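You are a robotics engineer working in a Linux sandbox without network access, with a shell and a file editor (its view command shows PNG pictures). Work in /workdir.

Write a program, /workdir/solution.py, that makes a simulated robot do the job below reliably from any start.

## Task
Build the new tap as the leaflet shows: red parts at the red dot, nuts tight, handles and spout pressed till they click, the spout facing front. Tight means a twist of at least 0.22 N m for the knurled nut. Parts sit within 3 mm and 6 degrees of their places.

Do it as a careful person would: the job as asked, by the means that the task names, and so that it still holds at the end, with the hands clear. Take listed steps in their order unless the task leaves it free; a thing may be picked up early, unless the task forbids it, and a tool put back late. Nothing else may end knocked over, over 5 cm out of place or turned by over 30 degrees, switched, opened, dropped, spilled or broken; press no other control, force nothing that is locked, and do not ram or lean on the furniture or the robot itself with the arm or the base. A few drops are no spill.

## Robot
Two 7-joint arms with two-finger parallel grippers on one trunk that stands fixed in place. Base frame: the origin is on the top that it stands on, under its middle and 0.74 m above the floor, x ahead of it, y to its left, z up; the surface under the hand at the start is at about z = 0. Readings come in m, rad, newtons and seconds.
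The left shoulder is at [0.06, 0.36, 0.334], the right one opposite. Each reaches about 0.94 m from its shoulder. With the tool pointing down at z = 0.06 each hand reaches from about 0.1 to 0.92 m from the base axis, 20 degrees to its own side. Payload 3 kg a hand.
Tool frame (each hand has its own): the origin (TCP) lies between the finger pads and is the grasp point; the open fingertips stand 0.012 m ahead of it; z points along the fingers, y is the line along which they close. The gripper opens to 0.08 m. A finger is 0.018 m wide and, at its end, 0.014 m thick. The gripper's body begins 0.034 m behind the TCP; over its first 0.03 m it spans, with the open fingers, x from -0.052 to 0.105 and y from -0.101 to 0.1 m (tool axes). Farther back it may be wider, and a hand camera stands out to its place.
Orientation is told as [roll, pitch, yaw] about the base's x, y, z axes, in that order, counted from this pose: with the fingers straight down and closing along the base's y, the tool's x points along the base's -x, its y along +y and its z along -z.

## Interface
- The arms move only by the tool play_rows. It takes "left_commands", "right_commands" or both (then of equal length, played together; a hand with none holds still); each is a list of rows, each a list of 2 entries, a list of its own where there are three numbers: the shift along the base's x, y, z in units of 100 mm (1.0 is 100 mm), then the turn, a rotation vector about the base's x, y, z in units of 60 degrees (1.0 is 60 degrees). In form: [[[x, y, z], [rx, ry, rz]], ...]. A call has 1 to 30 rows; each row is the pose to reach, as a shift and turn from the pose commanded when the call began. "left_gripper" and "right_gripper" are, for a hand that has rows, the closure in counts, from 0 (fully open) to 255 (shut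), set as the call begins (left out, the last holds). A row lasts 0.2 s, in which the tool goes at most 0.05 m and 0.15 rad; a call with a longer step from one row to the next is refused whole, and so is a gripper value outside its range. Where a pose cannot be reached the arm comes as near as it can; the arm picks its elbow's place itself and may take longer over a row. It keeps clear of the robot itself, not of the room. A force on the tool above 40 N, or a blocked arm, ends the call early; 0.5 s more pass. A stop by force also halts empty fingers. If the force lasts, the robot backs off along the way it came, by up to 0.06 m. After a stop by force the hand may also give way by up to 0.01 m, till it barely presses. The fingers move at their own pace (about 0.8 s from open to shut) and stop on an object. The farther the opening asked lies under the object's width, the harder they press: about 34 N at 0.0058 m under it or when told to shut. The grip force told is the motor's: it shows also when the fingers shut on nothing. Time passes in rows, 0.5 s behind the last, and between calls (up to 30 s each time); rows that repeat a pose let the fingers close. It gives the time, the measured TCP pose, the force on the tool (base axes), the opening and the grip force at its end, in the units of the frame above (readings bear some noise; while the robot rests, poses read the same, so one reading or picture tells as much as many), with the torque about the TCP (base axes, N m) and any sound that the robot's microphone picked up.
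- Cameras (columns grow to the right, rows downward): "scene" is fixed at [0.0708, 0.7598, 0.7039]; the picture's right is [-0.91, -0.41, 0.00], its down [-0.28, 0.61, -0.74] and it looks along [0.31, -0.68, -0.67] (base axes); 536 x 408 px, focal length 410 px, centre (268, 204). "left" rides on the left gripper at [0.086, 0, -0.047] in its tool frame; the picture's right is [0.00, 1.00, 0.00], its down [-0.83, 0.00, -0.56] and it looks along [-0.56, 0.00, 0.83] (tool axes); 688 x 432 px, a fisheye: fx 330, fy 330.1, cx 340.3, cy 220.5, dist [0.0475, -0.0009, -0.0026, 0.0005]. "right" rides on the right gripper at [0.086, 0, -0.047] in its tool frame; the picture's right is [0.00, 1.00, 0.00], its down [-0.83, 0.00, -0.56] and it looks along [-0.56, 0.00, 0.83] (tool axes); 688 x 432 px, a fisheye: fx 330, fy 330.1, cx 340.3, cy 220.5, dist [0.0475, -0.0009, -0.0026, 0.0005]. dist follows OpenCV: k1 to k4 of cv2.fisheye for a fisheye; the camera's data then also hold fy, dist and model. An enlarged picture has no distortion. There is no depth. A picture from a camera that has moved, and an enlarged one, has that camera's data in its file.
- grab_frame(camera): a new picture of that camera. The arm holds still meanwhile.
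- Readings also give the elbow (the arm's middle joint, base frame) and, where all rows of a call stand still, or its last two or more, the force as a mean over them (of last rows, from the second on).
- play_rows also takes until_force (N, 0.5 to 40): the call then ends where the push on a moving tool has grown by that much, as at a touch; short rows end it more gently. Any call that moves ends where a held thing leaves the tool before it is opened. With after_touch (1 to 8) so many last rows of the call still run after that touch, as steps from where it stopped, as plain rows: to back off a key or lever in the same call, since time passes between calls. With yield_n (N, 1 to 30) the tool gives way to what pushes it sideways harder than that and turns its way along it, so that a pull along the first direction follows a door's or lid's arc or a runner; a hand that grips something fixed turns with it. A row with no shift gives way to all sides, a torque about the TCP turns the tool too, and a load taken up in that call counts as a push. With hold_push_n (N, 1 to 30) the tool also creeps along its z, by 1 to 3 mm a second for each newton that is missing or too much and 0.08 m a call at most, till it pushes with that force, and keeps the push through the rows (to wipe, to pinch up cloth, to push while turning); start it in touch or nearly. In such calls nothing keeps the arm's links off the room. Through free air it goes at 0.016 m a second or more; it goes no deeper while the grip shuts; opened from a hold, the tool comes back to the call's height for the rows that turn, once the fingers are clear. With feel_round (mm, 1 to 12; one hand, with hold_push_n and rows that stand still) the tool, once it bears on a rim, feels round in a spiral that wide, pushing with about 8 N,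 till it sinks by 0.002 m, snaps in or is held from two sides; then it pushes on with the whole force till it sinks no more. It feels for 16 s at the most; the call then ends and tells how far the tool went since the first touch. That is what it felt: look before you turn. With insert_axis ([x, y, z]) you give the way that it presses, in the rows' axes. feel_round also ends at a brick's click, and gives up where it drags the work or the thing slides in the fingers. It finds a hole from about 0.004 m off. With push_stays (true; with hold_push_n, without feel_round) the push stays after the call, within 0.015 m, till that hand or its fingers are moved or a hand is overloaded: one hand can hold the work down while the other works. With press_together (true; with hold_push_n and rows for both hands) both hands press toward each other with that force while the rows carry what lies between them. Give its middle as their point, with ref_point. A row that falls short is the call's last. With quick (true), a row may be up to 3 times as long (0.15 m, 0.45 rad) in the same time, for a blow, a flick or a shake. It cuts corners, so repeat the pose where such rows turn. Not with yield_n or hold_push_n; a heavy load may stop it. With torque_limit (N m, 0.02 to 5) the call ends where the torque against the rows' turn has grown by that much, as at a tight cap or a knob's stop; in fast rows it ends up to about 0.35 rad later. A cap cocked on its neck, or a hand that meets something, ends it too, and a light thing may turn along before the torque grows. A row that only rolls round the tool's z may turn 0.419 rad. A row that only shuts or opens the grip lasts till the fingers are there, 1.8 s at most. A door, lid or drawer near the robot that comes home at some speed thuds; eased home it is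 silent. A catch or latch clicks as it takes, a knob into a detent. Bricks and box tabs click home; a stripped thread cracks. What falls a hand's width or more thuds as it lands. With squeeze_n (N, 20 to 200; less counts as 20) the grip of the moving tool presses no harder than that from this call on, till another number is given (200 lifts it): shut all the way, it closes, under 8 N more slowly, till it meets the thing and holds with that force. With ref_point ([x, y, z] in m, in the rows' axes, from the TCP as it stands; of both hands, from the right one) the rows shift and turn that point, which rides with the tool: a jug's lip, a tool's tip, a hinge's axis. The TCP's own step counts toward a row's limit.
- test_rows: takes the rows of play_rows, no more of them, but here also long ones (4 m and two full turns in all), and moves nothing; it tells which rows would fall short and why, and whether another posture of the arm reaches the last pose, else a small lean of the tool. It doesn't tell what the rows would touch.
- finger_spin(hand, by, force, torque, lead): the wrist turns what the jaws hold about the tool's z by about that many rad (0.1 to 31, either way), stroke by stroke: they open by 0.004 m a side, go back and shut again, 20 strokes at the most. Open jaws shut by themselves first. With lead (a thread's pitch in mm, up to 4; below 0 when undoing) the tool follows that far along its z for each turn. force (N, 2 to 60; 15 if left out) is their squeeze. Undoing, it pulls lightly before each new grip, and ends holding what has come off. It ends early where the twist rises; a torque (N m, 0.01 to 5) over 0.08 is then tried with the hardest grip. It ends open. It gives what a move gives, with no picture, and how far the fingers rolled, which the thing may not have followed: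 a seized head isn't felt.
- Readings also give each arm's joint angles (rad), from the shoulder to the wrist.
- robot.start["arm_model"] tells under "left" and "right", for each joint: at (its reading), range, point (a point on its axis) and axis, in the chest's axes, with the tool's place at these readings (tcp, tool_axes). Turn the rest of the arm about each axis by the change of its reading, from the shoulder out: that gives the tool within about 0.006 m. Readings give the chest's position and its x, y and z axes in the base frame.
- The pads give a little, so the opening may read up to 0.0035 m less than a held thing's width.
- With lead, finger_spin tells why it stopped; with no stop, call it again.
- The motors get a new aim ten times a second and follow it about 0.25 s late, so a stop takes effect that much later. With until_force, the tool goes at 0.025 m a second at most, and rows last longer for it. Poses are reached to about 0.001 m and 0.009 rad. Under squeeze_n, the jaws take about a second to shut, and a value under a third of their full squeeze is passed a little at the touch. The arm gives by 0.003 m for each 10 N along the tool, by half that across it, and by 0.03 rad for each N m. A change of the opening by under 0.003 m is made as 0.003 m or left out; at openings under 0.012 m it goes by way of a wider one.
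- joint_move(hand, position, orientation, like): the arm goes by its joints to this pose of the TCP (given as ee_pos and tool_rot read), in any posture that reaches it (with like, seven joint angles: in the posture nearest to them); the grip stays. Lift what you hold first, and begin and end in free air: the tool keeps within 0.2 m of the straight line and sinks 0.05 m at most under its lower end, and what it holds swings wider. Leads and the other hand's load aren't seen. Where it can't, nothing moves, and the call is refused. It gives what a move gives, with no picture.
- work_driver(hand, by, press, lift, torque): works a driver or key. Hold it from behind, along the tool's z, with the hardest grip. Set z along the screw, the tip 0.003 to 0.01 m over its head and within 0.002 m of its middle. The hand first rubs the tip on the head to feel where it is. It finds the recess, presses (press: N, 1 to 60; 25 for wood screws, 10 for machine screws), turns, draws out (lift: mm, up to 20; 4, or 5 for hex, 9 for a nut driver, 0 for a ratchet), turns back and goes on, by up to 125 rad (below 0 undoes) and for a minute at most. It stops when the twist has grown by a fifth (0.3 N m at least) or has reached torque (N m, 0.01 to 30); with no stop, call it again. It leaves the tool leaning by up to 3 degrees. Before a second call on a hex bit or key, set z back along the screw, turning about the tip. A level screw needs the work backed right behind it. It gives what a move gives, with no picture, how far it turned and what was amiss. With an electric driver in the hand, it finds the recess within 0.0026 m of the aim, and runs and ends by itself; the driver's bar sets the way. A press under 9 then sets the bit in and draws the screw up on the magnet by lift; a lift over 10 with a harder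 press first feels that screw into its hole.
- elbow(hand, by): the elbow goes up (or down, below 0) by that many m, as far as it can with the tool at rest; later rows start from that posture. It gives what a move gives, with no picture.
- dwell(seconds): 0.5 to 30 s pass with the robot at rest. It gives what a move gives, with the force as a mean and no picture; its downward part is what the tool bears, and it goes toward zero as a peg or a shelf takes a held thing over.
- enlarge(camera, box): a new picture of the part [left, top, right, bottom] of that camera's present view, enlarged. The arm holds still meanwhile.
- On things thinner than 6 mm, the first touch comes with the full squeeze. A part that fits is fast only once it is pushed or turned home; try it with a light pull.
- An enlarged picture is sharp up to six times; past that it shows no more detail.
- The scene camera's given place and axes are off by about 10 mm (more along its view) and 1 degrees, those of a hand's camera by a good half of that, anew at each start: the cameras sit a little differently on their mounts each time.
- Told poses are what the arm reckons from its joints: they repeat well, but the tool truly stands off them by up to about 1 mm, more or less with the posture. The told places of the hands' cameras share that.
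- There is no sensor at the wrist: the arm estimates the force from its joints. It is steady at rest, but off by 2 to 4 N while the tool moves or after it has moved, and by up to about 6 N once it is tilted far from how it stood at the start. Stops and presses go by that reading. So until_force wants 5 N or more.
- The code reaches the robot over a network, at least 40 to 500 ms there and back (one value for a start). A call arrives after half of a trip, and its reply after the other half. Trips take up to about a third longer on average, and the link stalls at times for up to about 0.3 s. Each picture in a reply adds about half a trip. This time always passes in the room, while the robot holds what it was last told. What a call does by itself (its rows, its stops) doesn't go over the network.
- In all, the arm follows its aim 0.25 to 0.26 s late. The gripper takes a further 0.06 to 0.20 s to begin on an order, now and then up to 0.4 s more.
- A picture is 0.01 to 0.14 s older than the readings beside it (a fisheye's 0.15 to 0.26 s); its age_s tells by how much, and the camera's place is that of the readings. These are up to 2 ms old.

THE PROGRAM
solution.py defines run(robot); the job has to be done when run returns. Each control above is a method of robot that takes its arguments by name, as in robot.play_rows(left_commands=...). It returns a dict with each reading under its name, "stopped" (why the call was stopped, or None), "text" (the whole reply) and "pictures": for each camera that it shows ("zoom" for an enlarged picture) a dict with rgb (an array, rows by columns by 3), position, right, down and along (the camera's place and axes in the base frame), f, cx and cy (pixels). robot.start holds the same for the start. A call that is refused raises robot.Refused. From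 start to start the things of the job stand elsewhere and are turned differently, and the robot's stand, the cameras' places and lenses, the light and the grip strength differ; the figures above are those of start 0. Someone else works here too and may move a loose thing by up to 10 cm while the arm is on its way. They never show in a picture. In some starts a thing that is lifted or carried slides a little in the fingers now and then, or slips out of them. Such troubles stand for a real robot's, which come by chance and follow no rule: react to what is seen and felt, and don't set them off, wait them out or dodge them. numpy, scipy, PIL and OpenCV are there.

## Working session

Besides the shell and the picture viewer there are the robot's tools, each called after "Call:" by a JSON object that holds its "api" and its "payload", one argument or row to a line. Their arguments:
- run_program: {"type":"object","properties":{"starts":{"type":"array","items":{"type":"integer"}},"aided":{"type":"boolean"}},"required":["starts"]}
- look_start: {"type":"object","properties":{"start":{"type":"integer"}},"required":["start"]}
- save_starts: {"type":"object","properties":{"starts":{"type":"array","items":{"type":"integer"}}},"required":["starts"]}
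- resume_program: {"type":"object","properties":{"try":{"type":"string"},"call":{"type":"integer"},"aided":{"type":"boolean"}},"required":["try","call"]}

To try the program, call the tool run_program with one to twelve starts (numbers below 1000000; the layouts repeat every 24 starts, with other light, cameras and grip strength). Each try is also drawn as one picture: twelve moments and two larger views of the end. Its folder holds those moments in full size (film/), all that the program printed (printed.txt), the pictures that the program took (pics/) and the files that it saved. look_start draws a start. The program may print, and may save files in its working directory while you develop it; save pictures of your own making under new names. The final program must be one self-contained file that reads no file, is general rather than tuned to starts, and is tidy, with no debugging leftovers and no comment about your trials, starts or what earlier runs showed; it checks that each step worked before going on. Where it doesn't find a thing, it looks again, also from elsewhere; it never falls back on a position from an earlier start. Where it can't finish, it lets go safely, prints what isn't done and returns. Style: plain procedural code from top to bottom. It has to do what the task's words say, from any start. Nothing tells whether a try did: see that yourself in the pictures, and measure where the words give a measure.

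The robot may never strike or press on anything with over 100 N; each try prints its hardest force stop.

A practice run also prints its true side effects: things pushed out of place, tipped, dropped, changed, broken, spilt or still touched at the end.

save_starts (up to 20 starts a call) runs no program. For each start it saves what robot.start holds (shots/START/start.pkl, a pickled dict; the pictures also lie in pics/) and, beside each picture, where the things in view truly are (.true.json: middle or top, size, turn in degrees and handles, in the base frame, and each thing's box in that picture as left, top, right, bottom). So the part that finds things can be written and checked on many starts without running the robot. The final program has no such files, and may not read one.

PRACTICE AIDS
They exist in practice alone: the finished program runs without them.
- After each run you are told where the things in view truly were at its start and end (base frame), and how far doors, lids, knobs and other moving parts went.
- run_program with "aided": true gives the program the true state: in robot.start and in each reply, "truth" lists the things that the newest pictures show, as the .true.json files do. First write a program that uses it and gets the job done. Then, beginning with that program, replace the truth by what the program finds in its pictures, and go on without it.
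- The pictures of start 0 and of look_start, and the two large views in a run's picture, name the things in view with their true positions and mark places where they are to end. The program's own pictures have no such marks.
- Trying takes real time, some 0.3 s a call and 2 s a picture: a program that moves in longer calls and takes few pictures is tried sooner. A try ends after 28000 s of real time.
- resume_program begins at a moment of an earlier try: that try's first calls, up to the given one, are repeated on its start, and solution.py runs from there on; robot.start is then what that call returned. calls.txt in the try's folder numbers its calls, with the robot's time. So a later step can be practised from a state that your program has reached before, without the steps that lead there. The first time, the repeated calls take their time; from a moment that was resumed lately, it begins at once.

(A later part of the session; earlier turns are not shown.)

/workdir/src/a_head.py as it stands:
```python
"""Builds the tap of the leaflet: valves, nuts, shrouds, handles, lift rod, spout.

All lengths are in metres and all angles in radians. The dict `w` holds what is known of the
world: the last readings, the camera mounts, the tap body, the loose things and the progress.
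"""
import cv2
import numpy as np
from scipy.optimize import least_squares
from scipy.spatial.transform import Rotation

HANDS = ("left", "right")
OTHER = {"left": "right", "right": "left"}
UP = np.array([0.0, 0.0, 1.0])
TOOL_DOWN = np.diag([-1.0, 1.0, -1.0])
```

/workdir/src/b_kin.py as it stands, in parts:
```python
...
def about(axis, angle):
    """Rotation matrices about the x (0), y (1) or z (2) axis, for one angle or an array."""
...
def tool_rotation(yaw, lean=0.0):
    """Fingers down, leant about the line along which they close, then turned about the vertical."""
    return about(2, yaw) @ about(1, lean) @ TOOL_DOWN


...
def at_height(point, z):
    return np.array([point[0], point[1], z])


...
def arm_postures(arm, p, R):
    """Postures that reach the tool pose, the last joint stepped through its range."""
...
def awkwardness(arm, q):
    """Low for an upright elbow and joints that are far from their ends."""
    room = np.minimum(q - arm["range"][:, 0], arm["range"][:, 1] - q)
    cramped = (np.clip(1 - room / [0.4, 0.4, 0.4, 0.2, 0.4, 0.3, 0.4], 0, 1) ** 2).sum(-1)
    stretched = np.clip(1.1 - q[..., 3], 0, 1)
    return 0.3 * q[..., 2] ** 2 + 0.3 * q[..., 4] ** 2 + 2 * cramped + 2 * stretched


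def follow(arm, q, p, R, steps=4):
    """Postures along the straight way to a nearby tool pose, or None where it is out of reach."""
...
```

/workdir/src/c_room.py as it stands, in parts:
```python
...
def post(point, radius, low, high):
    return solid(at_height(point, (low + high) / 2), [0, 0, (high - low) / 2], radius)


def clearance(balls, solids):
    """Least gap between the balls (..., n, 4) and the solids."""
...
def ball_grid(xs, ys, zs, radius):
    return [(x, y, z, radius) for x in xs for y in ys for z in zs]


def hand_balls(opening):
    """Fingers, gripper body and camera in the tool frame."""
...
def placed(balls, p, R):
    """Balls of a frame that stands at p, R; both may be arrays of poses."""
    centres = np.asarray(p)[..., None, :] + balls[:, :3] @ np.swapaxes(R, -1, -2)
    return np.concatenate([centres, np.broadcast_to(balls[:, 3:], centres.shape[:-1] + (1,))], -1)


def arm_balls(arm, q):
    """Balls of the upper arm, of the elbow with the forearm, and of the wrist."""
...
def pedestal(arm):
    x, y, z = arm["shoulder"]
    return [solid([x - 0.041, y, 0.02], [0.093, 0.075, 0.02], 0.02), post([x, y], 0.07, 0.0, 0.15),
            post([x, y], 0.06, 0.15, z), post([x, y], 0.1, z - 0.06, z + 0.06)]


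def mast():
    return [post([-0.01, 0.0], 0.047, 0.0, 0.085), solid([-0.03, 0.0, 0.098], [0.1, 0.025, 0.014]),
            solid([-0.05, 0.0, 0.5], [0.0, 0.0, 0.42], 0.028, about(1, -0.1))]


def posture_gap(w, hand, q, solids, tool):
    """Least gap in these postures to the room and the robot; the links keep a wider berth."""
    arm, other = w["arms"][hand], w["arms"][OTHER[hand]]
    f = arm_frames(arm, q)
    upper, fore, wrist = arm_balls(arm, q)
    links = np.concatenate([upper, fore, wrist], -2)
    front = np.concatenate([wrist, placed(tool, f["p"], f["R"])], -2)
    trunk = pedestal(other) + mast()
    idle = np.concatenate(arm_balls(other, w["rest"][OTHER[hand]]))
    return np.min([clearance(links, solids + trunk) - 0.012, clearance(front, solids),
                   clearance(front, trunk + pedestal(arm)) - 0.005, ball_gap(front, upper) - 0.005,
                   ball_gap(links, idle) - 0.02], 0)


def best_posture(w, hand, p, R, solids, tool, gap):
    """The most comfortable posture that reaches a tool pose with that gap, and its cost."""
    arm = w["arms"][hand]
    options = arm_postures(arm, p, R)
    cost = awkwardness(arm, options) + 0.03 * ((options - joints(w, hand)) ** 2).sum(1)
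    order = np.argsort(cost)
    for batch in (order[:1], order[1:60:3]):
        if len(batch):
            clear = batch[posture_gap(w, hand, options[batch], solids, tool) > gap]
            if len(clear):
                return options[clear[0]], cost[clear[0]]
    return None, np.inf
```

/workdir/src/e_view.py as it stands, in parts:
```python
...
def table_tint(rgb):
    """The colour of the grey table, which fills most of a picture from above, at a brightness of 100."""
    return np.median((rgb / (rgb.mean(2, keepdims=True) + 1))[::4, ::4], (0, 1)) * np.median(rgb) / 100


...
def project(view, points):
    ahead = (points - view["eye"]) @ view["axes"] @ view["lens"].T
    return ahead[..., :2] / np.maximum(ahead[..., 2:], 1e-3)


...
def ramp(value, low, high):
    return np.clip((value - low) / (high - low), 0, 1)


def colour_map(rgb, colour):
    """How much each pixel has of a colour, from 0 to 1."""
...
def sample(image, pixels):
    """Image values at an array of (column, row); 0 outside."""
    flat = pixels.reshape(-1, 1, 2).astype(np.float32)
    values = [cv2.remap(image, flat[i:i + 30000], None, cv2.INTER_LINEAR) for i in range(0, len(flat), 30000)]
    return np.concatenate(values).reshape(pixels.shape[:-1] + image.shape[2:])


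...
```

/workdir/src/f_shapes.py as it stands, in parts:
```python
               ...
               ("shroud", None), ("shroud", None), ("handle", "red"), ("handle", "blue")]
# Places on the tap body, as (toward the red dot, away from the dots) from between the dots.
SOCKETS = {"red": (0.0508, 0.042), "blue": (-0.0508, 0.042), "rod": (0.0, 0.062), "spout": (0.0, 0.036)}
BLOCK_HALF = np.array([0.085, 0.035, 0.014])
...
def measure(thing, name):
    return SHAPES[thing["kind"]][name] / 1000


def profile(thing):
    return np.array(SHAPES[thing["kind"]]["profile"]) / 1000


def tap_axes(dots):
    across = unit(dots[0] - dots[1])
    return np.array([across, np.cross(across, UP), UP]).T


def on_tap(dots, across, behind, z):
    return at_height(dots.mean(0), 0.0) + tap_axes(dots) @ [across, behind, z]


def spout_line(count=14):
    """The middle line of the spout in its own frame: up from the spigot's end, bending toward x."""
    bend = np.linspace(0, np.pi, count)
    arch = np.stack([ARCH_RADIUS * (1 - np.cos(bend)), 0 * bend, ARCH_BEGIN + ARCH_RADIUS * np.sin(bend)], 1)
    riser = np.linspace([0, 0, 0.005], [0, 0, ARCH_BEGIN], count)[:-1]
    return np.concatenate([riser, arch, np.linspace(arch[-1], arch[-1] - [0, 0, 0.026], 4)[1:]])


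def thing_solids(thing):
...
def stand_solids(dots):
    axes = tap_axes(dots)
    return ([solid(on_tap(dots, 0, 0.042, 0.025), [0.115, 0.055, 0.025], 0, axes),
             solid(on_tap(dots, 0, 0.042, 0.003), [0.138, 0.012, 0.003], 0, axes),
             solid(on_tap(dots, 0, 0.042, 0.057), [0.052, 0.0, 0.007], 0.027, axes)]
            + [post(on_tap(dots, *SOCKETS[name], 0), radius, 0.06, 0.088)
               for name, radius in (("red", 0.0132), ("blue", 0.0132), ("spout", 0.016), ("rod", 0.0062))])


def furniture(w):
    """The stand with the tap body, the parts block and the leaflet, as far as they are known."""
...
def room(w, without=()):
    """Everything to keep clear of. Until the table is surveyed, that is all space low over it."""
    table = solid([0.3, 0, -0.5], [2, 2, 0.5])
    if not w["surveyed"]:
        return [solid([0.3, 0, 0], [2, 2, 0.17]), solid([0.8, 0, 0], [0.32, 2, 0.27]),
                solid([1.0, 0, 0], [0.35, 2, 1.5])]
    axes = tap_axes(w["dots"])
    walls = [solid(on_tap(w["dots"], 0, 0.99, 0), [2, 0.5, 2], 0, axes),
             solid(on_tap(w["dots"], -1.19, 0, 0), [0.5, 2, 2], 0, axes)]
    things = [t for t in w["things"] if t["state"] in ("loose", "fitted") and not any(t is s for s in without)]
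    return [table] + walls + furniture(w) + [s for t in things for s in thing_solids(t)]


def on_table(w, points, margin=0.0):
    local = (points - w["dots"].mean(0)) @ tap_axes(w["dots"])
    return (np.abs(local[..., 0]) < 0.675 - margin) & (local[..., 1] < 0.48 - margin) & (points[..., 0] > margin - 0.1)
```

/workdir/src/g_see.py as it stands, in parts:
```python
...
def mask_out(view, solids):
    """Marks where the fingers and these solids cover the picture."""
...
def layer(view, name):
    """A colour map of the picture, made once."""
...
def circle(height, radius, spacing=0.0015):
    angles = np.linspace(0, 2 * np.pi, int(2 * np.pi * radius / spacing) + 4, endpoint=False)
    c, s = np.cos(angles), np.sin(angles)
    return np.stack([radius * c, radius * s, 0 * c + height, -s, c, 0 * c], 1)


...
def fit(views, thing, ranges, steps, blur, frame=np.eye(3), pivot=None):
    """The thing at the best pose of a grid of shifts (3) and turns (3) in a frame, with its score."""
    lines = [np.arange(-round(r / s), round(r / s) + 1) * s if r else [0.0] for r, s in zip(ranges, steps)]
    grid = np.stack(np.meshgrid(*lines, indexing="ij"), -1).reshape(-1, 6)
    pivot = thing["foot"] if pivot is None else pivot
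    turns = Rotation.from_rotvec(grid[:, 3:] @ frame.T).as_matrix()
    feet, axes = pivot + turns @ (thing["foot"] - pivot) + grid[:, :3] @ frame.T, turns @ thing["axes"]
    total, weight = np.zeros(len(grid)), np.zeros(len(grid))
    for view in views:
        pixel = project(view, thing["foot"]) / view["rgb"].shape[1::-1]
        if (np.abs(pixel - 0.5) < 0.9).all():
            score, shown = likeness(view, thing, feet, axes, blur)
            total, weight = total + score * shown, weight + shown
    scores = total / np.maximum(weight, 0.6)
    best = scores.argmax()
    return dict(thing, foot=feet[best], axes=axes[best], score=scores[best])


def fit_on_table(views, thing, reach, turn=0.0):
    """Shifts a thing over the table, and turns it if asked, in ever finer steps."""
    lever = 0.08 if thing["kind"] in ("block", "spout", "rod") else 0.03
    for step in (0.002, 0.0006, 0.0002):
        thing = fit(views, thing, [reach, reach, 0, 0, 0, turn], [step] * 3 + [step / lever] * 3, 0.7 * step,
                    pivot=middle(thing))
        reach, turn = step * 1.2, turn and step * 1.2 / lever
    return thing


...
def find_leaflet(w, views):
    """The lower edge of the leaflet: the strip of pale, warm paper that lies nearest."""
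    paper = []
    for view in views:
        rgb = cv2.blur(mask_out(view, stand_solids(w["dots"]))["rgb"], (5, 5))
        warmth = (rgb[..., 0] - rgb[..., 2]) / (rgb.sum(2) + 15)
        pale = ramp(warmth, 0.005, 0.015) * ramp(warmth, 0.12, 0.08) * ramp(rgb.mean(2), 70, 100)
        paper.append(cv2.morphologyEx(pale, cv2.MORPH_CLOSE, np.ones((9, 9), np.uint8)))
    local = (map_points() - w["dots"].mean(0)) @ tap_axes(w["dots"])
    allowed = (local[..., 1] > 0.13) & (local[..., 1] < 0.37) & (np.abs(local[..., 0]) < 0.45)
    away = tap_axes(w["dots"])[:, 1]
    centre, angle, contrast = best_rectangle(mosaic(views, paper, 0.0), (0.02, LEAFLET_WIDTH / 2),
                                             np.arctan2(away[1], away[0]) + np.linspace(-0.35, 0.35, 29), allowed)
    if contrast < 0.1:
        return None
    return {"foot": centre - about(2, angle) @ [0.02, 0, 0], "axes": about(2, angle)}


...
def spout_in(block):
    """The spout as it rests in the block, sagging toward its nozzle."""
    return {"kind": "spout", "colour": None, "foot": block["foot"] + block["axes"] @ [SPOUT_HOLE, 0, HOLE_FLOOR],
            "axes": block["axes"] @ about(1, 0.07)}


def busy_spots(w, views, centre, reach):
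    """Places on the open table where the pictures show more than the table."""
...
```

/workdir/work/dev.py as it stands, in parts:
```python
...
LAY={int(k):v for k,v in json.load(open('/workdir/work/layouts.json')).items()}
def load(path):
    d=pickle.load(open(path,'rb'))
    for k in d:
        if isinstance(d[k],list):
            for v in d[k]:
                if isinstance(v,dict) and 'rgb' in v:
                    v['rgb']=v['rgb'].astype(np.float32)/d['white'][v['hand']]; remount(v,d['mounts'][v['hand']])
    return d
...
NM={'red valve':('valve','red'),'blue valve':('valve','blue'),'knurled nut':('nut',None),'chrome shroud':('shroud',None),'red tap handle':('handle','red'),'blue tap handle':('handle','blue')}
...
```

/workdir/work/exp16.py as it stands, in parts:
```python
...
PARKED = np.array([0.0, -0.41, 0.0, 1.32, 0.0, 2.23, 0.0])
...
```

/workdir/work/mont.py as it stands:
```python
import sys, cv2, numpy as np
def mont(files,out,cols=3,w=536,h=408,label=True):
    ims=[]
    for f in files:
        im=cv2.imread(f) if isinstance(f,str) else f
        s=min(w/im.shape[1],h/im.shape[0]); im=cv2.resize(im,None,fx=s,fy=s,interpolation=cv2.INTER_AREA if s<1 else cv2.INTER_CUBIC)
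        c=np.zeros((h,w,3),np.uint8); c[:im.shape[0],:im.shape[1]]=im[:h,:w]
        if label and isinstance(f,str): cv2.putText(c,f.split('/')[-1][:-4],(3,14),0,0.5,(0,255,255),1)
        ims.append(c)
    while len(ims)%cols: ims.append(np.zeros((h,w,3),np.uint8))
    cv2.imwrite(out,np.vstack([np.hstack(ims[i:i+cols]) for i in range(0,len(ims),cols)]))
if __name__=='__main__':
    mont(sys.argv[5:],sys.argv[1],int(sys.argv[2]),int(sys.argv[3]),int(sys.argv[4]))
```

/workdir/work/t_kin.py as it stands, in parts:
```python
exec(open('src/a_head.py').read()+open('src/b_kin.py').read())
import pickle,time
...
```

View /workdir/work/m.png

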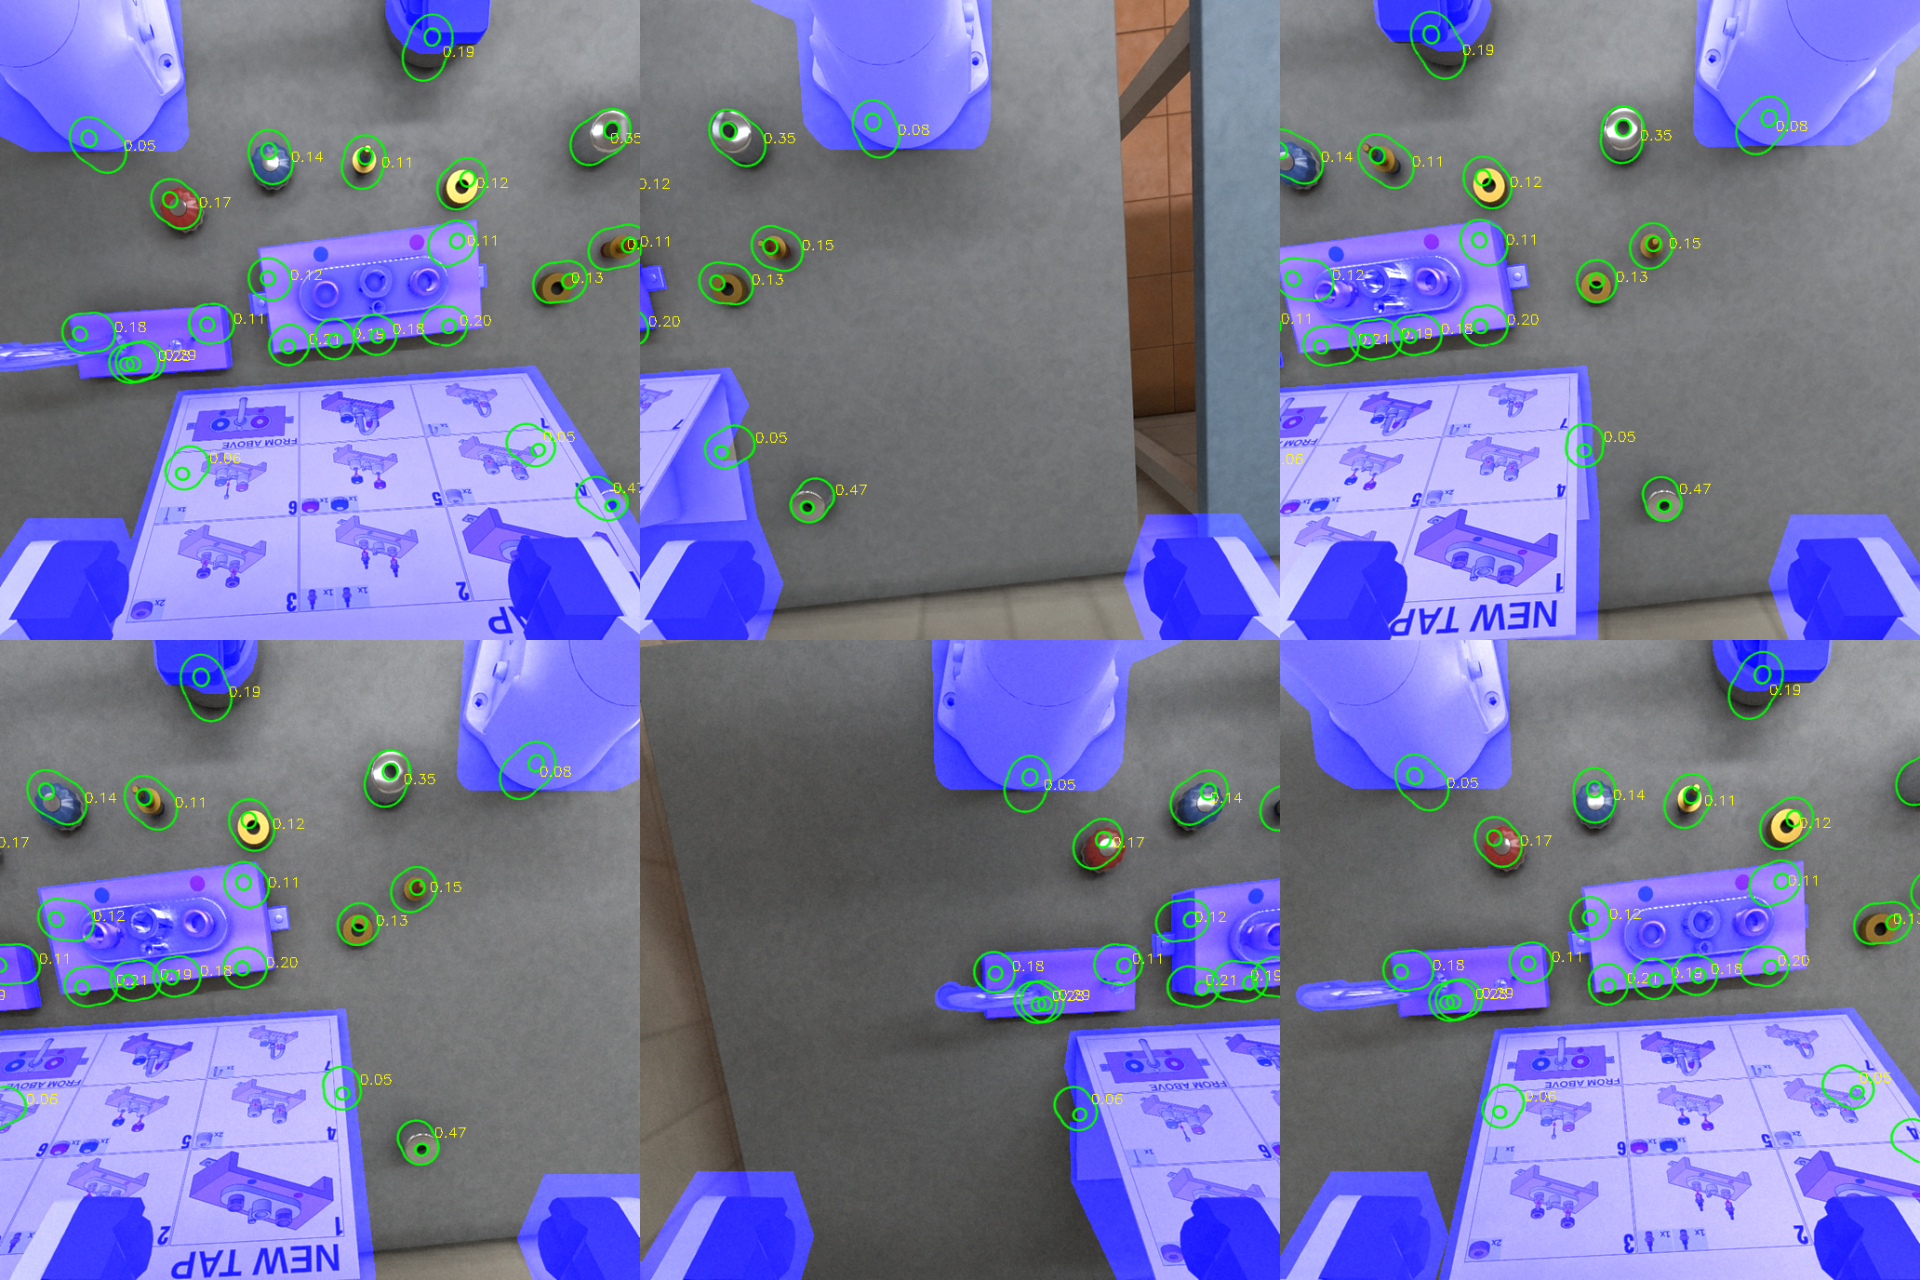

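```bash
cd /workdir && python3 - <<'E'
import re
def sub(f,a,b,n=1):
    s=open(f).read(); assert a in s,(f,a); open(f,'w').write(s.replace(a,b) if n==0 else s.replace(a,b,n))
sub('src/c_room.py','post([-0.01, 0.0], 0.047, 0.0, 0.085)','post([0.0, 0.0], 0.05, 0.0, 0.085)')
sub('src/c_room.py','arm_balls(other, w["rest"][OTHER[hand]])','arm_balls(other, PARKED)')
sub('src/c_room.py','''def best_posture(w, hand, p, R, solids, tool, gap):
    """The most comfortable posture that reaches a tool pose with that gap, and its cost."""
    arm = w["arms"][hand]
    options = arm_postures(arm, p, R)
''','''def best_posture(w, hand, p, R, solids, tool, gap, spin=0.0):
    """The most comfortable posture for a tool pose, and its cost. The tool can then spin either way."""
    arm = w["arms"][hand]
    options = arm_postures(arm, p, R)
    options = options[np.abs(options[:, 6, None] - arm["range"][6]).min(1) > spin]
''')
sub('src/a_head.py','TOOL_DOWN = np.diag([-1.0, 1.0, -1.0])\n','TOOL_DOWN = np.diag([-1.0, 1.0, -1.0])\nPARKED = np.array([0.0, -0.41, 0.0, 1.32, 0.0, 2.23, 0.0])\n')
sub('src/g_see.py','''    total, weight = np.zeros(len(grid)), np.zeros(len(grid))
''','''    total, weight, most = np.zeros((3, len(grid)))
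''')
sub('src/g_see.py','''            total, weight = total + score * shown, weight + shown
    scores = total / np.maximum(weight, 0.6)
''','''            total, weight, most = total + score * shown, weight + shown, np.maximum(most, shown)
    scores = total / (weight + 1e-6) * ramp(most, 0.1, 0.5)
''')
sub('src/g_see.py','''def fit_on_table(views, thing, reach, turn=0.0):''','''def fit_on_table(views, thing, reach, turn=0.0, steps=(0.002, 0.0006, 0.0002)):''')
sub('src/g_see.py','for step in (0.002, 0.0006, 0.0002):','for step in steps:')
E
cat >> src/g_see.py <<'E'


def part_balls(thing):
    """Balls that outline a part in its own frame."""
    if thing["kind"] == "spout":
        points = spout_line()
        return np.hstack([points, np.full((len(points), 1), 0.01)])
    rings = [circle(z, max(r - 0.002, 0), 0.02)[:, :3] for z, r in profile(thing)] + [[[0, 0, 0.002]]]
    points = np.concatenate(rings)
    return np.hstack([points, np.full((len(points), 1), 0.002)])


def may_be(views, kind, colour, spot):
    """Whether the pictures show the part's telling colour near a spot."""
    telling = colour or {"nut": "brass"}.get(kind)
    if telling is None:
        return True
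    offsets = np.array(ball_grid(*[np.arange(-0.03, 0.031, 0.003)] * 2, [0.025], 0))[:, :3]
    return any(sample(layer(view, telling) * view["free"], project(view, spot + offsets)).sum() > 2 for view in views)


def find_parts(w, views, wanted, centre, reach):
    """The likeliest place for each wanted part near a centre; parts that aren't seen are left out."""
    known = [t for t in w["things"] if t["state"] in ("loose", "fitted")]
    solids = furniture(w) + mast() + [s for hand in HANDS for s in pedestal(w["arms"][hand])]
    solids += [s for t in known for s in thing_solids(t)]
    for view in views:
        mask_out(view, solids)
    guesses = []
    for spot in busy_spots(w, views, centre, reach):
        for kind, colour in {(t["kind"], t["colour"]) for t in wanted}:
            if may_be(views, kind, colour, spot):
                guess = {"kind": kind, "colour": colour, "foot": spot, "axes": np.eye(3)}
                guesses.append(fit_on_table(views, guess, 0.022, steps=(0.002, 0.0007)))
    found = []
    for guess in sorted(guesses, key=lambda g: -g["score"] + 0.05 * (g["kind"] == "shroud")):
        thing = next((t for t in wanted if (t["kind"], t["colour"]) == (guess["kind"], guess["colour"])
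                      and not any(t is f for f in found)), None)
        balls = placed(part_balls(guess), guess["foot"], guess["axes"])
        if thing and guess["score"] > (0.2 if guess["kind"] == "shroud" else 0.12) and clearance(balls, solids) > -0.01:
            thing.update(guess, state="loose")
            found.append(thing)
            solids += thing_solids(thing)
    return found
E
cat > src/h_plan.py <<'E'


# ---------------------------------------------------------------------------------------------
# Planning: which hand takes a part, how, and where it can put it
# ---------------------------------------------------------------------------------------------

YAWS = np.arange(24) * np.pi / 12
HOVER = 0.075
SPOUT_GRIP = 0.123
STROKE = 0.85


def plan_descent(w, hand, poses, solids, tool, rise, spin=0.0):
    """Of these (p, R, cost), the tool pose best reached straight down from `rise` above it."""
    poses = [(p, R, cost) for p, R, cost in poses
             if not any(h == hand and np.linalg.norm(p - a) < 0.015 and np.abs(R - b).max() < 0.3
                        for h, a, b in w["unreachable"])]
    if not poses:
        return None
    places, turns, costs = (np.array(column) for column in zip(*poses))
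    balls = np.stack([placed(tool, places + share * rise * UP, turns) for share in (0, 0.3, 0.6)])
    gaps = clearance(balls, solids[1:]).min(0)
    costs = costs + 3 * ramp(gaps, 0.016, 0.0) ** 2
    costs[(gaps < 0.0005) | (clearance(balls[0], solids[:1]) < 0.002)] = np.inf
    best = None
    for i in np.argsort(costs):
        if costs[i] >= (best["cost"] - 0.1 if best else np.inf):
            break
        q, cost = best_posture(w, hand, places[i], turns[i], solids, tool, 0.0, spin)
        if q is None or (best and costs[i] + cost >= best["cost"]):
            continue
        way = follow(w["arms"][hand], q, places[i] + rise * UP, turns[i])
        if way is not None and posture_gap(w, hand, way, solids, tool).min() > 0:
            cost += costs[i] + 0.5 * awkwardness(w["arms"][hand], way[-1])
            if not best or cost < best["cost"]:
                best = {"hand": hand, "p": places[i], "R": turns[i], "hover": way[-1], "rise": rise, "cost": cost}
    return best


def grip_width(thing):
    return 0.0175 if thing["kind"] == "spout" else measure(thing, "width")


def grip_point(thing):
    if thing["kind"] == "spout":
        return thing["foot"] + thing["axes"] @ [0.004, 0, SPOUT_GRIP]
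    return thing["foot"] + thing["axes"][:, 2] * measure(thing, "grip")


def grasps(thing, leans):
    """Tool poses that take a thing, each with a cost."""
    if thing["kind"] == "spout":
        yaw = np.arctan2(thing["axes"][1, 0], thing["axes"][0, 0])
        return [(grip_point(thing), tool_rotation(yaw + turn, lean), cost + 2 * abs(lean))
                for turn, cost in ((0, 0), (np.pi, 3)) for lean in leans]
    return [(grip_point(thing), tool_rotation(yaw, lean), 2 * abs(lean)) for yaw in YAWS for lean in leans]


def plan_grasp(w, hand, thing, leans=(0.0,)):
    return plan_descent(w, hand, grasps(thing, leans), room(w, [thing]), hand_balls(grip_width(thing) + 0.016), HOVER)


def hold_of(thing, p, R):
    """Foot and axes of a thing in the frame of the tool."""
    return R.T @ (thing["foot"] - p), R.T @ thing["axes"]


def tool_for(hold, foot, axes):
    R = axes @ hold[1].T
    return foot - R @ hold[0], R


def seat_of(w, kind, socket):
    """Foot and axes of a part that is fitted; the spout's x axis then points to the front."""
    across, behind, _ = tap_axes(w["dots"]).T
    height = 0.066 if kind == "spout" else SHAPES[kind]["seat"] / 1000
    return on_tap(w["dots"], *SOCKETS[socket], height), np.array([-behind, across, UP]).T


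def entry_height(kind):
    """Height of what a part's foot has to pass over to get to its seat."""
    return {"valve": 0.086, "rod": 0.088, "spout": 0.088}.get(kind, 0.124)


def plan_fitting(w, hand, thing, hold, socket):
    foot, axes = seat_of(w, thing["kind"], socket)
    turns = [0.0] if thing["kind"] == "spout" else YAWS
    poses = [tool_for(hold, foot, about(2, turn) @ axes) + (0.0,) for turn in turns]
    rise = entry_height(thing["kind"]) + 0.02 - foot[2]
    valves = [t for t in w["things"] if t["state"] == "fitted" and t["socket"] == socket]
    return plan_descent(w, hand, poses, room(w, [thing] + valves), hand_balls(grip_width(thing) + 0.01), rise)


def plan_direct(w, thing, socket):
    """The best grasp from above by a hand that can also fit the part."""
    best = None
    for hand in HANDS:
        grasp = plan_grasp(w, hand, thing)
        fitting = grasp and plan_fitting(w, hand, thing, hold_of(thing, grasp["p"], grasp["R"]), socket)
        if fitting:
            grasp["cost"] += fitting["cost"] + 0.4 * (hand != w["working"])
            if not best or grasp["cost"] < best["cost"]:
                best = grasp
    return best


def free_spots(w, thing):
    """Roomy places on the table in front of the robot, the roomiest first."""
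    spots = np.array(ball_grid(np.arange(0.16, 0.5, 0.03), np.arange(-0.54, 0.55, 0.03), [0.02], 0.0))
    solids = room(w, [thing])[1:] + mast() + [s for hand in HANDS for s in pedestal(w["arms"][hand])]
    gaps = clearance(spots[:, None], solids) * on_table(w, spots[:, :3], 0.12)
    near_base = np.min([np.hypot(*(spots[:, :2] - w["arms"][hand]["shoulder"][:2]).T) for hand in HANDS], 0)
    worth = np.minimum(gaps, 0.09) - 0.3 * ramp(near_base, 0.33, 0.1) - 0.04 * np.abs(spots[:, 1])
    chosen = []
    for spot in spots[np.argsort(-worth)][:, :3]:
        if len(chosen) < 8 and all(np.linalg.norm(spot - other) > 0.08 for other in chosen):
            chosen.append(spot)
    return [at_height(spot, 0.0) for spot in chosen]


def plan_setting_down(w, hand, thing, hold, socket=None):
    """Where to stand a held part; with a socket, at a spot from which it can be fitted."""
    for spot in free_spots(w, thing):
        poses = [tool_for(hold, spot, about(2, turn)) + (0.0,) for turn in YAWS]
        plan = plan_descent(w, hand, poses, room(w, [thing]), hand_balls(grip_width(thing) + 0.016), HOVER)
        if plan:
            before = dict(thing)
            thing.update(foot=spot, axes=np.eye(3))
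            onward = socket is None or plan_direct(w, thing, socket)
            thing.update(before)
            if onward:
                return plan
    return None


def plan_pick(w, thing, socket):
    """A direct grasp if there is a good one, else any grasp that brings the part to a better spot."""
    direct = plan_direct(w, thing, socket)
    if (direct and direct["cost"] < 5) or thing["kind"] in ("rod", "spout"):
        return direct
    others = [plan_grasp(w, hand, thing, (0.0, 0.2, -0.2, 0.4, -0.4, 0.6, 0.8)) for hand in HANDS]
    for grasp in sorted(filter(None, others), key=lambda g: g["cost"]):
        better = not direct or grasp["cost"] + 2 < direct["cost"]
        if better and plan_setting_down(w, grasp["hand"], thing, hold_of(thing, grasp["p"], grasp["R"]), socket):
            return dict(grasp, move_first=True)
    return direct


def plan_tightening(w, socket):
    """A hand and posture that can turn a nut to and fro with the fingers clear of the hub."""
    foot, axes = seat_of(w, "nut", socket)
    front = np.arctan2(axes[1, 0], axes[0, 0])
    poses = [(foot + UP * SHAPES["nut"]["grip"] / 1000, tool_rotation(front + side * np.pi / 2), 0.0) for side in (1, -1)]
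    there = [t for t in w["things"] if t["state"] == "fitted" and t["socket"] == socket]
    plans = [plan_descent(w, hand, poses, room(w, there), hand_balls(0.043), 0.05, STROKE + 0.1) for hand in HANDS]
    return min(filter(None, plans), key=lambda plan: plan["cost"] + 0.7 * (plan["hand"] != w["working"]), default=None)
E
cat > work/dots24.py <<'E'
exec(open('/workdir/work/dev.py').read())
D={}
for s in range(24):
    st=pickle.load(open(f'shots/{s}/start.pkl','rb')); found=None
    for h in ('left','right','scene'):
        pic=st['pictures'][h]; rgb=pic['rgb'].astype(np.float32)
        X,Y=np.meshgrid(np.arange(0.1,0.5,0.001),np.arange(-0.5,0.5,0.001))
        P=np.dstack([X,Y,0*X+0.05])-pic['position']; x,y,z=P@pic['right'],P@pic['down'],P@pic['along']
        if h=='scene': u,v=pic['cx']+pic['f']*x/z,pic['cy']+pic['f']*y/z
        else:
            r=np.hypot(x,y)+1e-9;t=np.arctan2(r,z);t=t*(1+pic['dist'][0]*t*t);u,v=pic['cx']+pic['f']*t*x/r,pic['cy']+pic['f']*t*y/r
        im=cv2.remap(rgb/table_tint(rgb),u.astype(np.float32),v.astype(np.float32),1)
        C=[]
        for c in ('red','blue'):
            n,l,stt,ce=cv2.connectedComponentsWithStats((colour_map(im,c)>0.25).astype(np.uint8))
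            C.append([ce[i]*0.001+[0.1,-0.5] for i in range(1,n) if 40<stt[i,4]<400])
        for a in C[0]:
            for b in C[1]:
                if abs(np.linalg.norm(a-b)-0.1016)<0.006 and (a-b)[1]>0.095 and found is None: found=(h,a,b)
    print(s,found)
    if found: D[s]=[list(found[1])+[0.05],list(found[2])+[0.05]]
json.dump(D,open('work/dots.json','w'))
E
python3 work/dots24.py
```

```text
0 ('scene', array([0.2612, 0.2113]), array([0.2615, 0.1078]))
1 ('scene', array([ 0.2772, -0.0957]), array([ 0.2845, -0.197 ]))
2 ('scene', array([0.2435, 0.0451]), array([ 0.2354, -0.0585]))
3 ('scene', array([0.2416, 0.0481]), array([ 0.2464, -0.0521]))
4 ('scene', array([0.2793, 0.0204]), array([ 0.2881, -0.0821]))
5 ('scene', array([0.2985, 0.2206]), array([0.2866, 0.1175]))
6 ('right', array([ 0.256 , -0.1266]), array([ 0.2569, -0.2299]))
7 ('scene', array([0.261, 0.084]), array([ 0.2516, -0.0176]))
8 None
9 ('scene', array([0.2604, 0.0595]), array([ 0.2703, -0.0417]))
10 ('right', array([ 0.24  , -0.0117]), array([ 0.251 , -0.1125]))
11 ('scene', array([0.2391, 0.1116]), array([0.2471, 0.0078]))
12 ('scene', array([0.2371, 0.0631]), array([ 0.2442, -0.0403]))
13 ('scene', array([0.2847, 0.0102]), array([ 0.2924, -0.0896]))
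14 ('scene', array([ 0.264 , -0.0046]), array([ 0.2681, -0.1075]))
15 ('scene', array([0.2613, 0.0875]), array([ 0.264 , -0.0116]))
16 ('scene', array([0.2978, 0.0877]), array([ 0.2978, -0.0155]))
17 ('right', array([ 0.2697, -0.1742]), array([ 0.2749, -0.2752]))
18 ('scene', array([0.2337, 0.199 ]), array([0.2419, 0.0967]))
19 ('scene', array([0.2523, 0.169 ]), array([0.2504, 0.067 ]))
20 ('scene', array([0.2303, 0.0417]), array([ 0.231 , -0.0602]))
21 ('scene', array([0.2588, 0.1676]), array([0.2482, 0.0656]))
22 ('scene', array([0.2762, 0.1227]), array([0.2661, 0.0177]))
23 ('scene', array([0.2707, 0.0303]), array([ 0.2791, -0.0716]))
```

```bash
cd /workdir && cat > work/t_plan.py <<'E'
exec(open('/workdir/work/dev.py').read())
D={int(k):np.array(v) for k,v in json.load(open('work/dots.json')).items()}
for s,v in {17:[274.3,-177.7,279.6,-279.1],2:[235.7,46.6,227.5,-54.6],6:[240.8,-136.6,242.3,-238.8],10:[237.5,-16.6,249,-118.1],16:[272.8,104.9,273,2.6],20:[233.7,34.7,234.6,-67.4],1:[279.7,-82.8,287.3,-184.7],19:[235,156.8,235.2,54.6],3:[245.3,35.1,249.9,-66.6],8:[280,60,280,-41.6]}.items():
    D[s]=np.array([[v[0],v[1],50],[v[2],v[3],50]])/1000
def world(s):
    T=LAY[s]; w={'arms':A,'dots':D[s],'surveyed':True,'unreachable':[],'working':'left','things':[],'block':None,'reading':{h+'_joint angles':PARKED for h in HANDS}}
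    for t in T:
        if t['name'] in NM: w['things'].append(dict(kind=NM[t['name']][0],colour=NM[t['name']][1],foot=at_height(t['centre'],0),axes=np.eye(3),state='loose'))
        if t['name']=='leaflet': a=about(2,np.radians(t['yaw']+90)); w['leaflet']={'foot':at_height(t['centre'],0)-0.0965*a[:,0],'axes':a}
        if t['name']=='lift rod': a=about(2,np.radians(t['yaw'])); w['block']={'foot':at_height(t['centre'],0)+0.0485*a[:,0],'axes':a}
    b=w['block']
    w['things']+=[dict(spout_in(b),state='loose'),dict(kind='rod',colour=None,foot=b['foot']+b['axes']@[ROD_HOLE,0,HOLE_FLOOR],axes=b['axes']@about(1,0.04),state='loose')]
    return w
if __name__=='__main__':
  for s in map(int,sys.argv[1:]):
    w=world(s); out=[]; t0=time.time()
    for kind,sock in [(k,c) for k in('valve','nut','shroud','handle') for c in('red','blue')]+[('rod','rod'),('spout','spout')]:
        c=[t for t in w['things'] if t['kind']==kind and t['state']=='loose' and t['colour'] in(None,sock)]
        if not c: continue
        t=c[0]; p=plan_pick(w,t,sock)
        out.append(kind[:2]+(':NONE' if p is None else ':%s%.1f%s'%(p['hand'][0],p['cost'],'*%.1f'%np.arccos(-p['R'][2,2]) if p.get('move_first') else '')))
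        if p: w['working']=p['hand']
        f,a=seat_of(w,kind,sock); t.update(foot=f,axes=a,state='fitted',socket=sock)
        if kind=='nut':
            p=plan_tightening(w,sock); out.append('t:NONE' if p is None else 't%s%.1f'%(p['hand'][0],p['cost']))
    print(s,' '.join(out),round(time.time()-t0,1),flush=True)
E
(python3 work/t_plan.py 0 1 2 3 4 5 6 7 8 9 10 11 > /tmp/a.txt 2>&1 &) ; OMP_NUM_THREADS=1 python3 work/t_plan.py 12 13 14 15 16 17 18 19 20 21 22 23 > /tmp/b.txt 2>&1; sleep 5; cat /tmp/a.txt /tmp/b.txt
```

```text
Traceback (most recent call last):
  File "/workdir/work/t_plan.py", line 20, in <module>
    t=c[0]; p=plan_pick(w,t,sock)
              ~~~~~~~~~^^^^^^^^^^
  File "/workdir/src/h_plan.py", line 138, in plan_pick
    direct = plan_direct(w, thing, socket)
  File "/workdir/src/h_plan.py", line 99, in plan_direct
    fitting = grasp and plan_fitting(w, hand, thing, hold_of(thing, grasp["p"], grasp["R"]), socket)
                        ~~~~~~~~~~~~^^^^^^^^^^^^^^^^^^^^^^^^^^^^^^^^^^^^^^^^^^^^^^^^^^^^^^^^^^^^^^^^
  File "/workdir/src/h_plan.py", line 91, in plan_fitting
    return plan_descent(w, hand, poses, room(w, [thing] + valves), hand_balls(grip_width(thing) + 0.01), rise)
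  File "/workdir/src/h_plan.py", line 32, in plan_descent
    way = follow(w["arms"][hand], q, places[i] + rise * UP, turns[i])
  File "/workdir/src/b_kin.py", line 108, in follow
    turn = Rotation.from_matrix(R @ begin["R"].T).as_rotvec()
           ~~~~~~~~~~~~~~~~~~~~^^^^^^^^^^^^^^^^^^
  File "scipy/spatial/transform/_rotation.pyx", line 1143, in scipy.spatial.transform._rotation.Rotation.from_matrix
ValueError: Non-positive determinant (left-handed or null coordinate frame) in rotation matrix 0: [[-0.6947  0.7193 -0.    ]
 [ 0.7193  0.6947 -0.    ]
 [ 0.      0.      1.    ]].
Traceback (most recent call last):
  File "/workdir/work/t_plan.py", line 20, in <module>
    t=c[0]; p=plan_pick(w,t,sock)
              ~~~~~~~~~^^^^^^^^^^
  File "/workdir/src/h_plan.py", line 138, in plan_pick
    direct = plan_direct(w, thing, socket)
  File "/workdir/src/h_plan.py", line 99, in plan_direct
    fitting = grasp and plan_fitting(w, hand, thing, hold_of(thing, grasp["p"], grasp["R"]), socket)
                        ~~~~~~~~~~~~^^^^^^^^^^^^^^^^^^^^^^^^^^^^^^^^^^^^^^^^^^^^^^^^^^^^^^^^^^^^^^^^
  File "/workdir/src/h_plan.py", line 91, in plan_fitting
    return plan_descent(w, hand, poses, room(w, [thing] + valves), hand_balls(grip_width(thing) + 0.01), rise)
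  File "/workdir/src/h_plan.py", line 32, in plan_descent
    way = follow(w["arms"][hand], q, places[i] + rise * UP, turns[i])
  File "/workdir/src/b_kin.py", line 108, in follow
    turn = Rotation.from_matrix(R @ begin["R"].T).as_rotvec()
           ~~~~~~~~~~~~~~~~~~~~^^^^^^^^^^^^^^^^^^
  File "scipy/spatial/transform/_rotation.pyx", line 1143, in scipy.spatial.transform._rotation.Rotation.from_matrix
ValueError: Non-positive determinant (left-handed or null coordinate frame) in rotation matrix 0: [[-0.4426  0.8967  0.    ]
 [ 0.8967  0.4426  0.    ]
 [-0.     -0.      1.    ]].
```

```bash
cd /workdir && cat > work/ed.py <<'E'
def sub(f,a,b,n=1):
    f=f if '/' in f else [g for g in __import__('glob').glob('/workdir/src/'+f+'_*.py')][0]
    s=open(f).read(); assert a in s,(f,a); open(f,'w').write(s.replace(a,b) if n==0 else s.replace(a,b,n))
def redef(f,name,text):
    import re,glob
    f=glob.glob('/workdir/src/'+f+'_*.py')[0]; s=open(f).read()
    m=re.search(r'^def '+name+r'\(.*?(?=^\S|\Z)',s[:],re.S|re.M); assert m,name
    a=m.start(); m2=re.search(r'^\S',s[a+1:].split('\n',1)[1],re.M)
    b=len(s) if not m2 else a+1+len(s[a+1:].split('\n',1)[0])+1+m2.start()
    text=text.strip('\n')
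    open(f,'w').write(s[:a]+(text+('\n\n\n' if b<len(s) else '\n') if text else '')+s[b:])
E
python3 - <<'E'
exec(open('/workdir/work/ed.py').read())
sub('f','''as (toward the red dot, away from the dots) from between the dots.
SOCKETS = {"red": (0.0508, 0.042), "blue": (-0.0508, 0.042), "rod": (0.0, 0.062), "spout": (0.0, 0.036)}''','''as (behind the dots, toward the red dot) from between the dots.
SOCKETS = {"red": (0.042, 0.0508), "blue": (0.042, -0.0508), "rod": (0.062, 0.0), "spout": (0.036, 0.0)}''')
sub('f','np.array([across, np.cross(across, UP), UP]).T','np.array([np.cross(across, UP), across, UP]).T')
sub('f','def on_tap(dots, across, behind, z)','def on_tap(dots, behind, across, z)')
sub('f','@ [across, behind, z]','@ [behind, across, z]')
sub('f','on_tap(dots, 0, 0.042, 0.025), [0.115, 0.055, 0.025]','on_tap(dots, 0.042, 0, 0.025), [0.055, 0.115, 0.025]')
sub('f','on_tap(dots, 0, 0.042, 0.003), [0.138, 0.012, 0.003]','on_tap(dots, 0.042, 0, 0.003), [0.012, 0.138, 0.003]')
sub('f','on_tap(dots, 0, 0.042, 0.057), [0.052, 0.0, 0.007]','on_tap(dots, 0.042, 0, 0.057), [0.0, 0.052, 0.007]')
sub('f','on_tap(w["dots"], 0, 0.99, 0), [2, 0.5, 2]','on_tap(w["dots"], 0.99, 0, 0), [0.5, 2, 2]')
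sub('f','on_tap(w["dots"], -1.19, 0, 0), [0.5, 2, 2]','on_tap(w["dots"], 0, -1.19, 0), [2, 0.5, 2]')
sub('f','(np.abs(local[..., 0]) < 0.675 - margin) & (local[..., 1] < 0.48 - margin)','(np.abs(local[..., 1]) < 0.675 - margin) & (local[..., 0] < 0.48 - margin)')
sub('g','(local[..., 1] > 0.13) & (local[..., 1] < 0.37) & (np.abs(local[..., 0]) < 0.45)','(local[..., 0] > 0.13) & (local[..., 0] < 0.37) & (np.abs(local[..., 1]) < 0.45)')
sub('g','away = tap_axes(w["dots"])[:, 1]','away = tap_axes(w["dots"])[:, 0]')
sub('h','''    across, behind, _ = tap_axes(w["dots"]).T
''','')
sub('h','np.array([-behind, across, UP]).T','tap_axes(w["dots"]) @ about(2, np.pi)')
E
export OMP_NUM_THREADS=1; python3 work/t_plan.py 0 1 2 3 4 5 6 7 8 9 10 11 > /tmp/a.txt 2>&1 & python3 work/t_plan.py 12 13 14 15 16 17 18 19 20 21 22 23 > /tmp/b.txt 2>&1; wait; cat /tmp/a.txt /tmp/b.txt
```

```text
0 va:r2.8 va:NONE nu:r1.0 tr0.7 nu:l1.8 tl0.9 sh:r0.9 sh:l2.0*0.8 ha:l3.3 ha:l0.6 ro:r1.0 sp:l1.7 4.4
1 va:l2.4 va:r4.1 nu:r1.0 tr0.7 nu:r2.0 tl0.7 sh:r0.4 sh:l0.8 ha:l2.3*0.6 ha:l0.3 ro:l0.6 sp:r1.2 3.7
2 va:r3.5 va:l3.0 nu:l1.1 tr0.7 nu:r0.6*0.2 tr0.8 sh:l1.2 sh:r0.9 ha:l0.6*0.2 ha:l0.6 ro:l0.4 sp:l0.5 5.9
3 va:l2.5 va:r2.9 nu:r0.7 tr0.7 nu:r0.8 tr0.8 sh:r0.5 sh:r0.5 ha:l4.9 ha:l0.4 ro:l0.4 sp:l0.5 2.9
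4 va:l2.5 va:r2.9 nu:NONE tr0.7 nu:r0.8 tr0.7 sh:r0.4 sh:r1.2 ha:l0.8 ha:l0.4 ro:l0.3 sp:l1.5 2.7
5 va:l4.2 va:r2.8 nu:r2.6 tr0.7 nu:l3.8 tl0.9 sh:r0.8 sh:l1.5 ha:l2.8 ha:l0.5 ro:l0.4 sp:l0.6 2.9
6 va:l3.1 va:r0.2*0.0 nu:l1.2 tl0.7 nu:l0.7 tl0.7 sh:r2.4 sh:l1.3 ha:r1.3*0.4 ha:r1.8*0.8 ro:r2.4 sp:r2.5 7.0
7 va:l2.5 va:r2.9 nu:r0.7 tr0.7 nu:r3.1 tr0.7 sh:r0.4 ha:l0.8 ha:l2.3 ro:l0.4 sp:l0.5 2.2
8 va:l2.5 va:r2.9 nu:r0.7 tr0.7 nu:r0.8 tr0.7 sh:r0.4 sh:r0.4 ha:l0.8 ro:l0.3 sp:l0.5 2.3
9 va:l2.5 va:l2.5 nu:l1.1 tl0.8 nu:r1.2 tr0.8 sh:l4.2 sh:l1.3 ha:l0.4 ha:l0.4 ro:l0.4 sp:l0.4 2.5
10 va:r2.9 va:l2.9 nu:l1.2 tl0.7 nu:r1.7 tr1.2 sh:l0.8 sh:r1.3 ha:l0.8 ha:l0.4 ro:l0.3 sp:r6.5 2.8
11 va:l3.3 va:l2.5 nu:r1.8 tr0.7 nu:r0.7 tr0.7 sh:r0.5 sh:r0.4 ha:l1.6 ha:l0.5 ro:l0.4 sp:l0.5 2.3
12 va:r2.8 va:r2.5 nu:r0.7 tr0.7 nu:r1.0 tr0.7 sh:r0.8 sh:r0.4 ha:l2.5 ha:l0.4 ro:l0.4 sp:l0.4 2.7
13 va:r2.8 va:r2.5 nu:r0.7 tr0.7 nu:r0.8 tl0.7 sh:r0.6*0.2 sh:r1.7*0.2 ha:l0.7 ha:l0.4 ro:l0.3 sp:r0.9 5.3
14 va:r0.6*0.2 va:r2.6 nu:r0.8 tr0.8 nu:r0.8 tr0.8 sh:r0.4 sh:l0.9 ha:l0.6*0.2 ha:l0.4 ro:l0.3 sp:l0.6 6.5
15 va:r2.9 va:r0.6*0.2 nu:r0.7 tr0.7 nu:r0.8 tr0.8 sh:r0.4 sh:r0.4 ha:l0.8 ha:l2.2 ro:l0.6 sp:l0.5 4.3
16 va:r0.6*0.2 va:r2.4 nu:r1.7 tr0.7 nu:r0.8 tr0.7 sh:l0.9 sh:r2.2*0.8 ha:l0.8 ha:l0.5 ro:l0.5 sp:l0.5 6.5
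17 va:l2.4 va:l2.4 nu:l0.8 tl0.7 nu:l0.7 tl0.7 sh:l0.4 sh:l0.4 ha:r1.1*0.4 ha:l2.1*0.2 ro:r2.3 sp:NONE 4.5
18 va:r2.1*0.2 va:r2.5 nu:r1.2 tr0.7 nu:l1.9 tl1.1 sh:l4.5 sh:l0.8 ha:r3.4 ha:r0.4 ro:r0.3 sp:l2.2 3.2
19 va:r2.8 va:l1.0*0.4 nu:r1.3 tr0.7 nu:r1.0 tr0.7 sh:r1.3*0.4 sh:r2.2*0.8 ha:l3.1 ha:l0.4 ro:l0.5 sp:l0.7 7.5
20 va:r2.8 va:r2.6 nu:r0.8 tr0.7 nu:r0.8 tr0.8 sh:r0.7*0.2 sh:r0.6 ha:l0.8 ha:l0.4 ro:r0.9 sp:l0.9 4.4
21 va:r4.0 va:NONE nu:r0.7 tr0.7 nu:l1.2 tl0.8 sh:r1.8 sh:l1.0 ha:l2.1 ha:l0.4 ro:l0.4 sp:l0.6 2.5
22 va:l2.5 nu:r1.3 tr0.7 nu:r0.7 tr0.7 sh:r0.5 sh:r0.4 ha:l0.9 ha:l0.6 ro:l0.4 sp:l0.5 2.0
23 va:r4.3 va:r2.7 nu:r1.2 tr0.7 nu:r0.8 tr0.8 sh:r0.8 sh:r0.4 ha:l0.8 ha:l0.3 ro:r0.8 sp:l1.4 2.9
```

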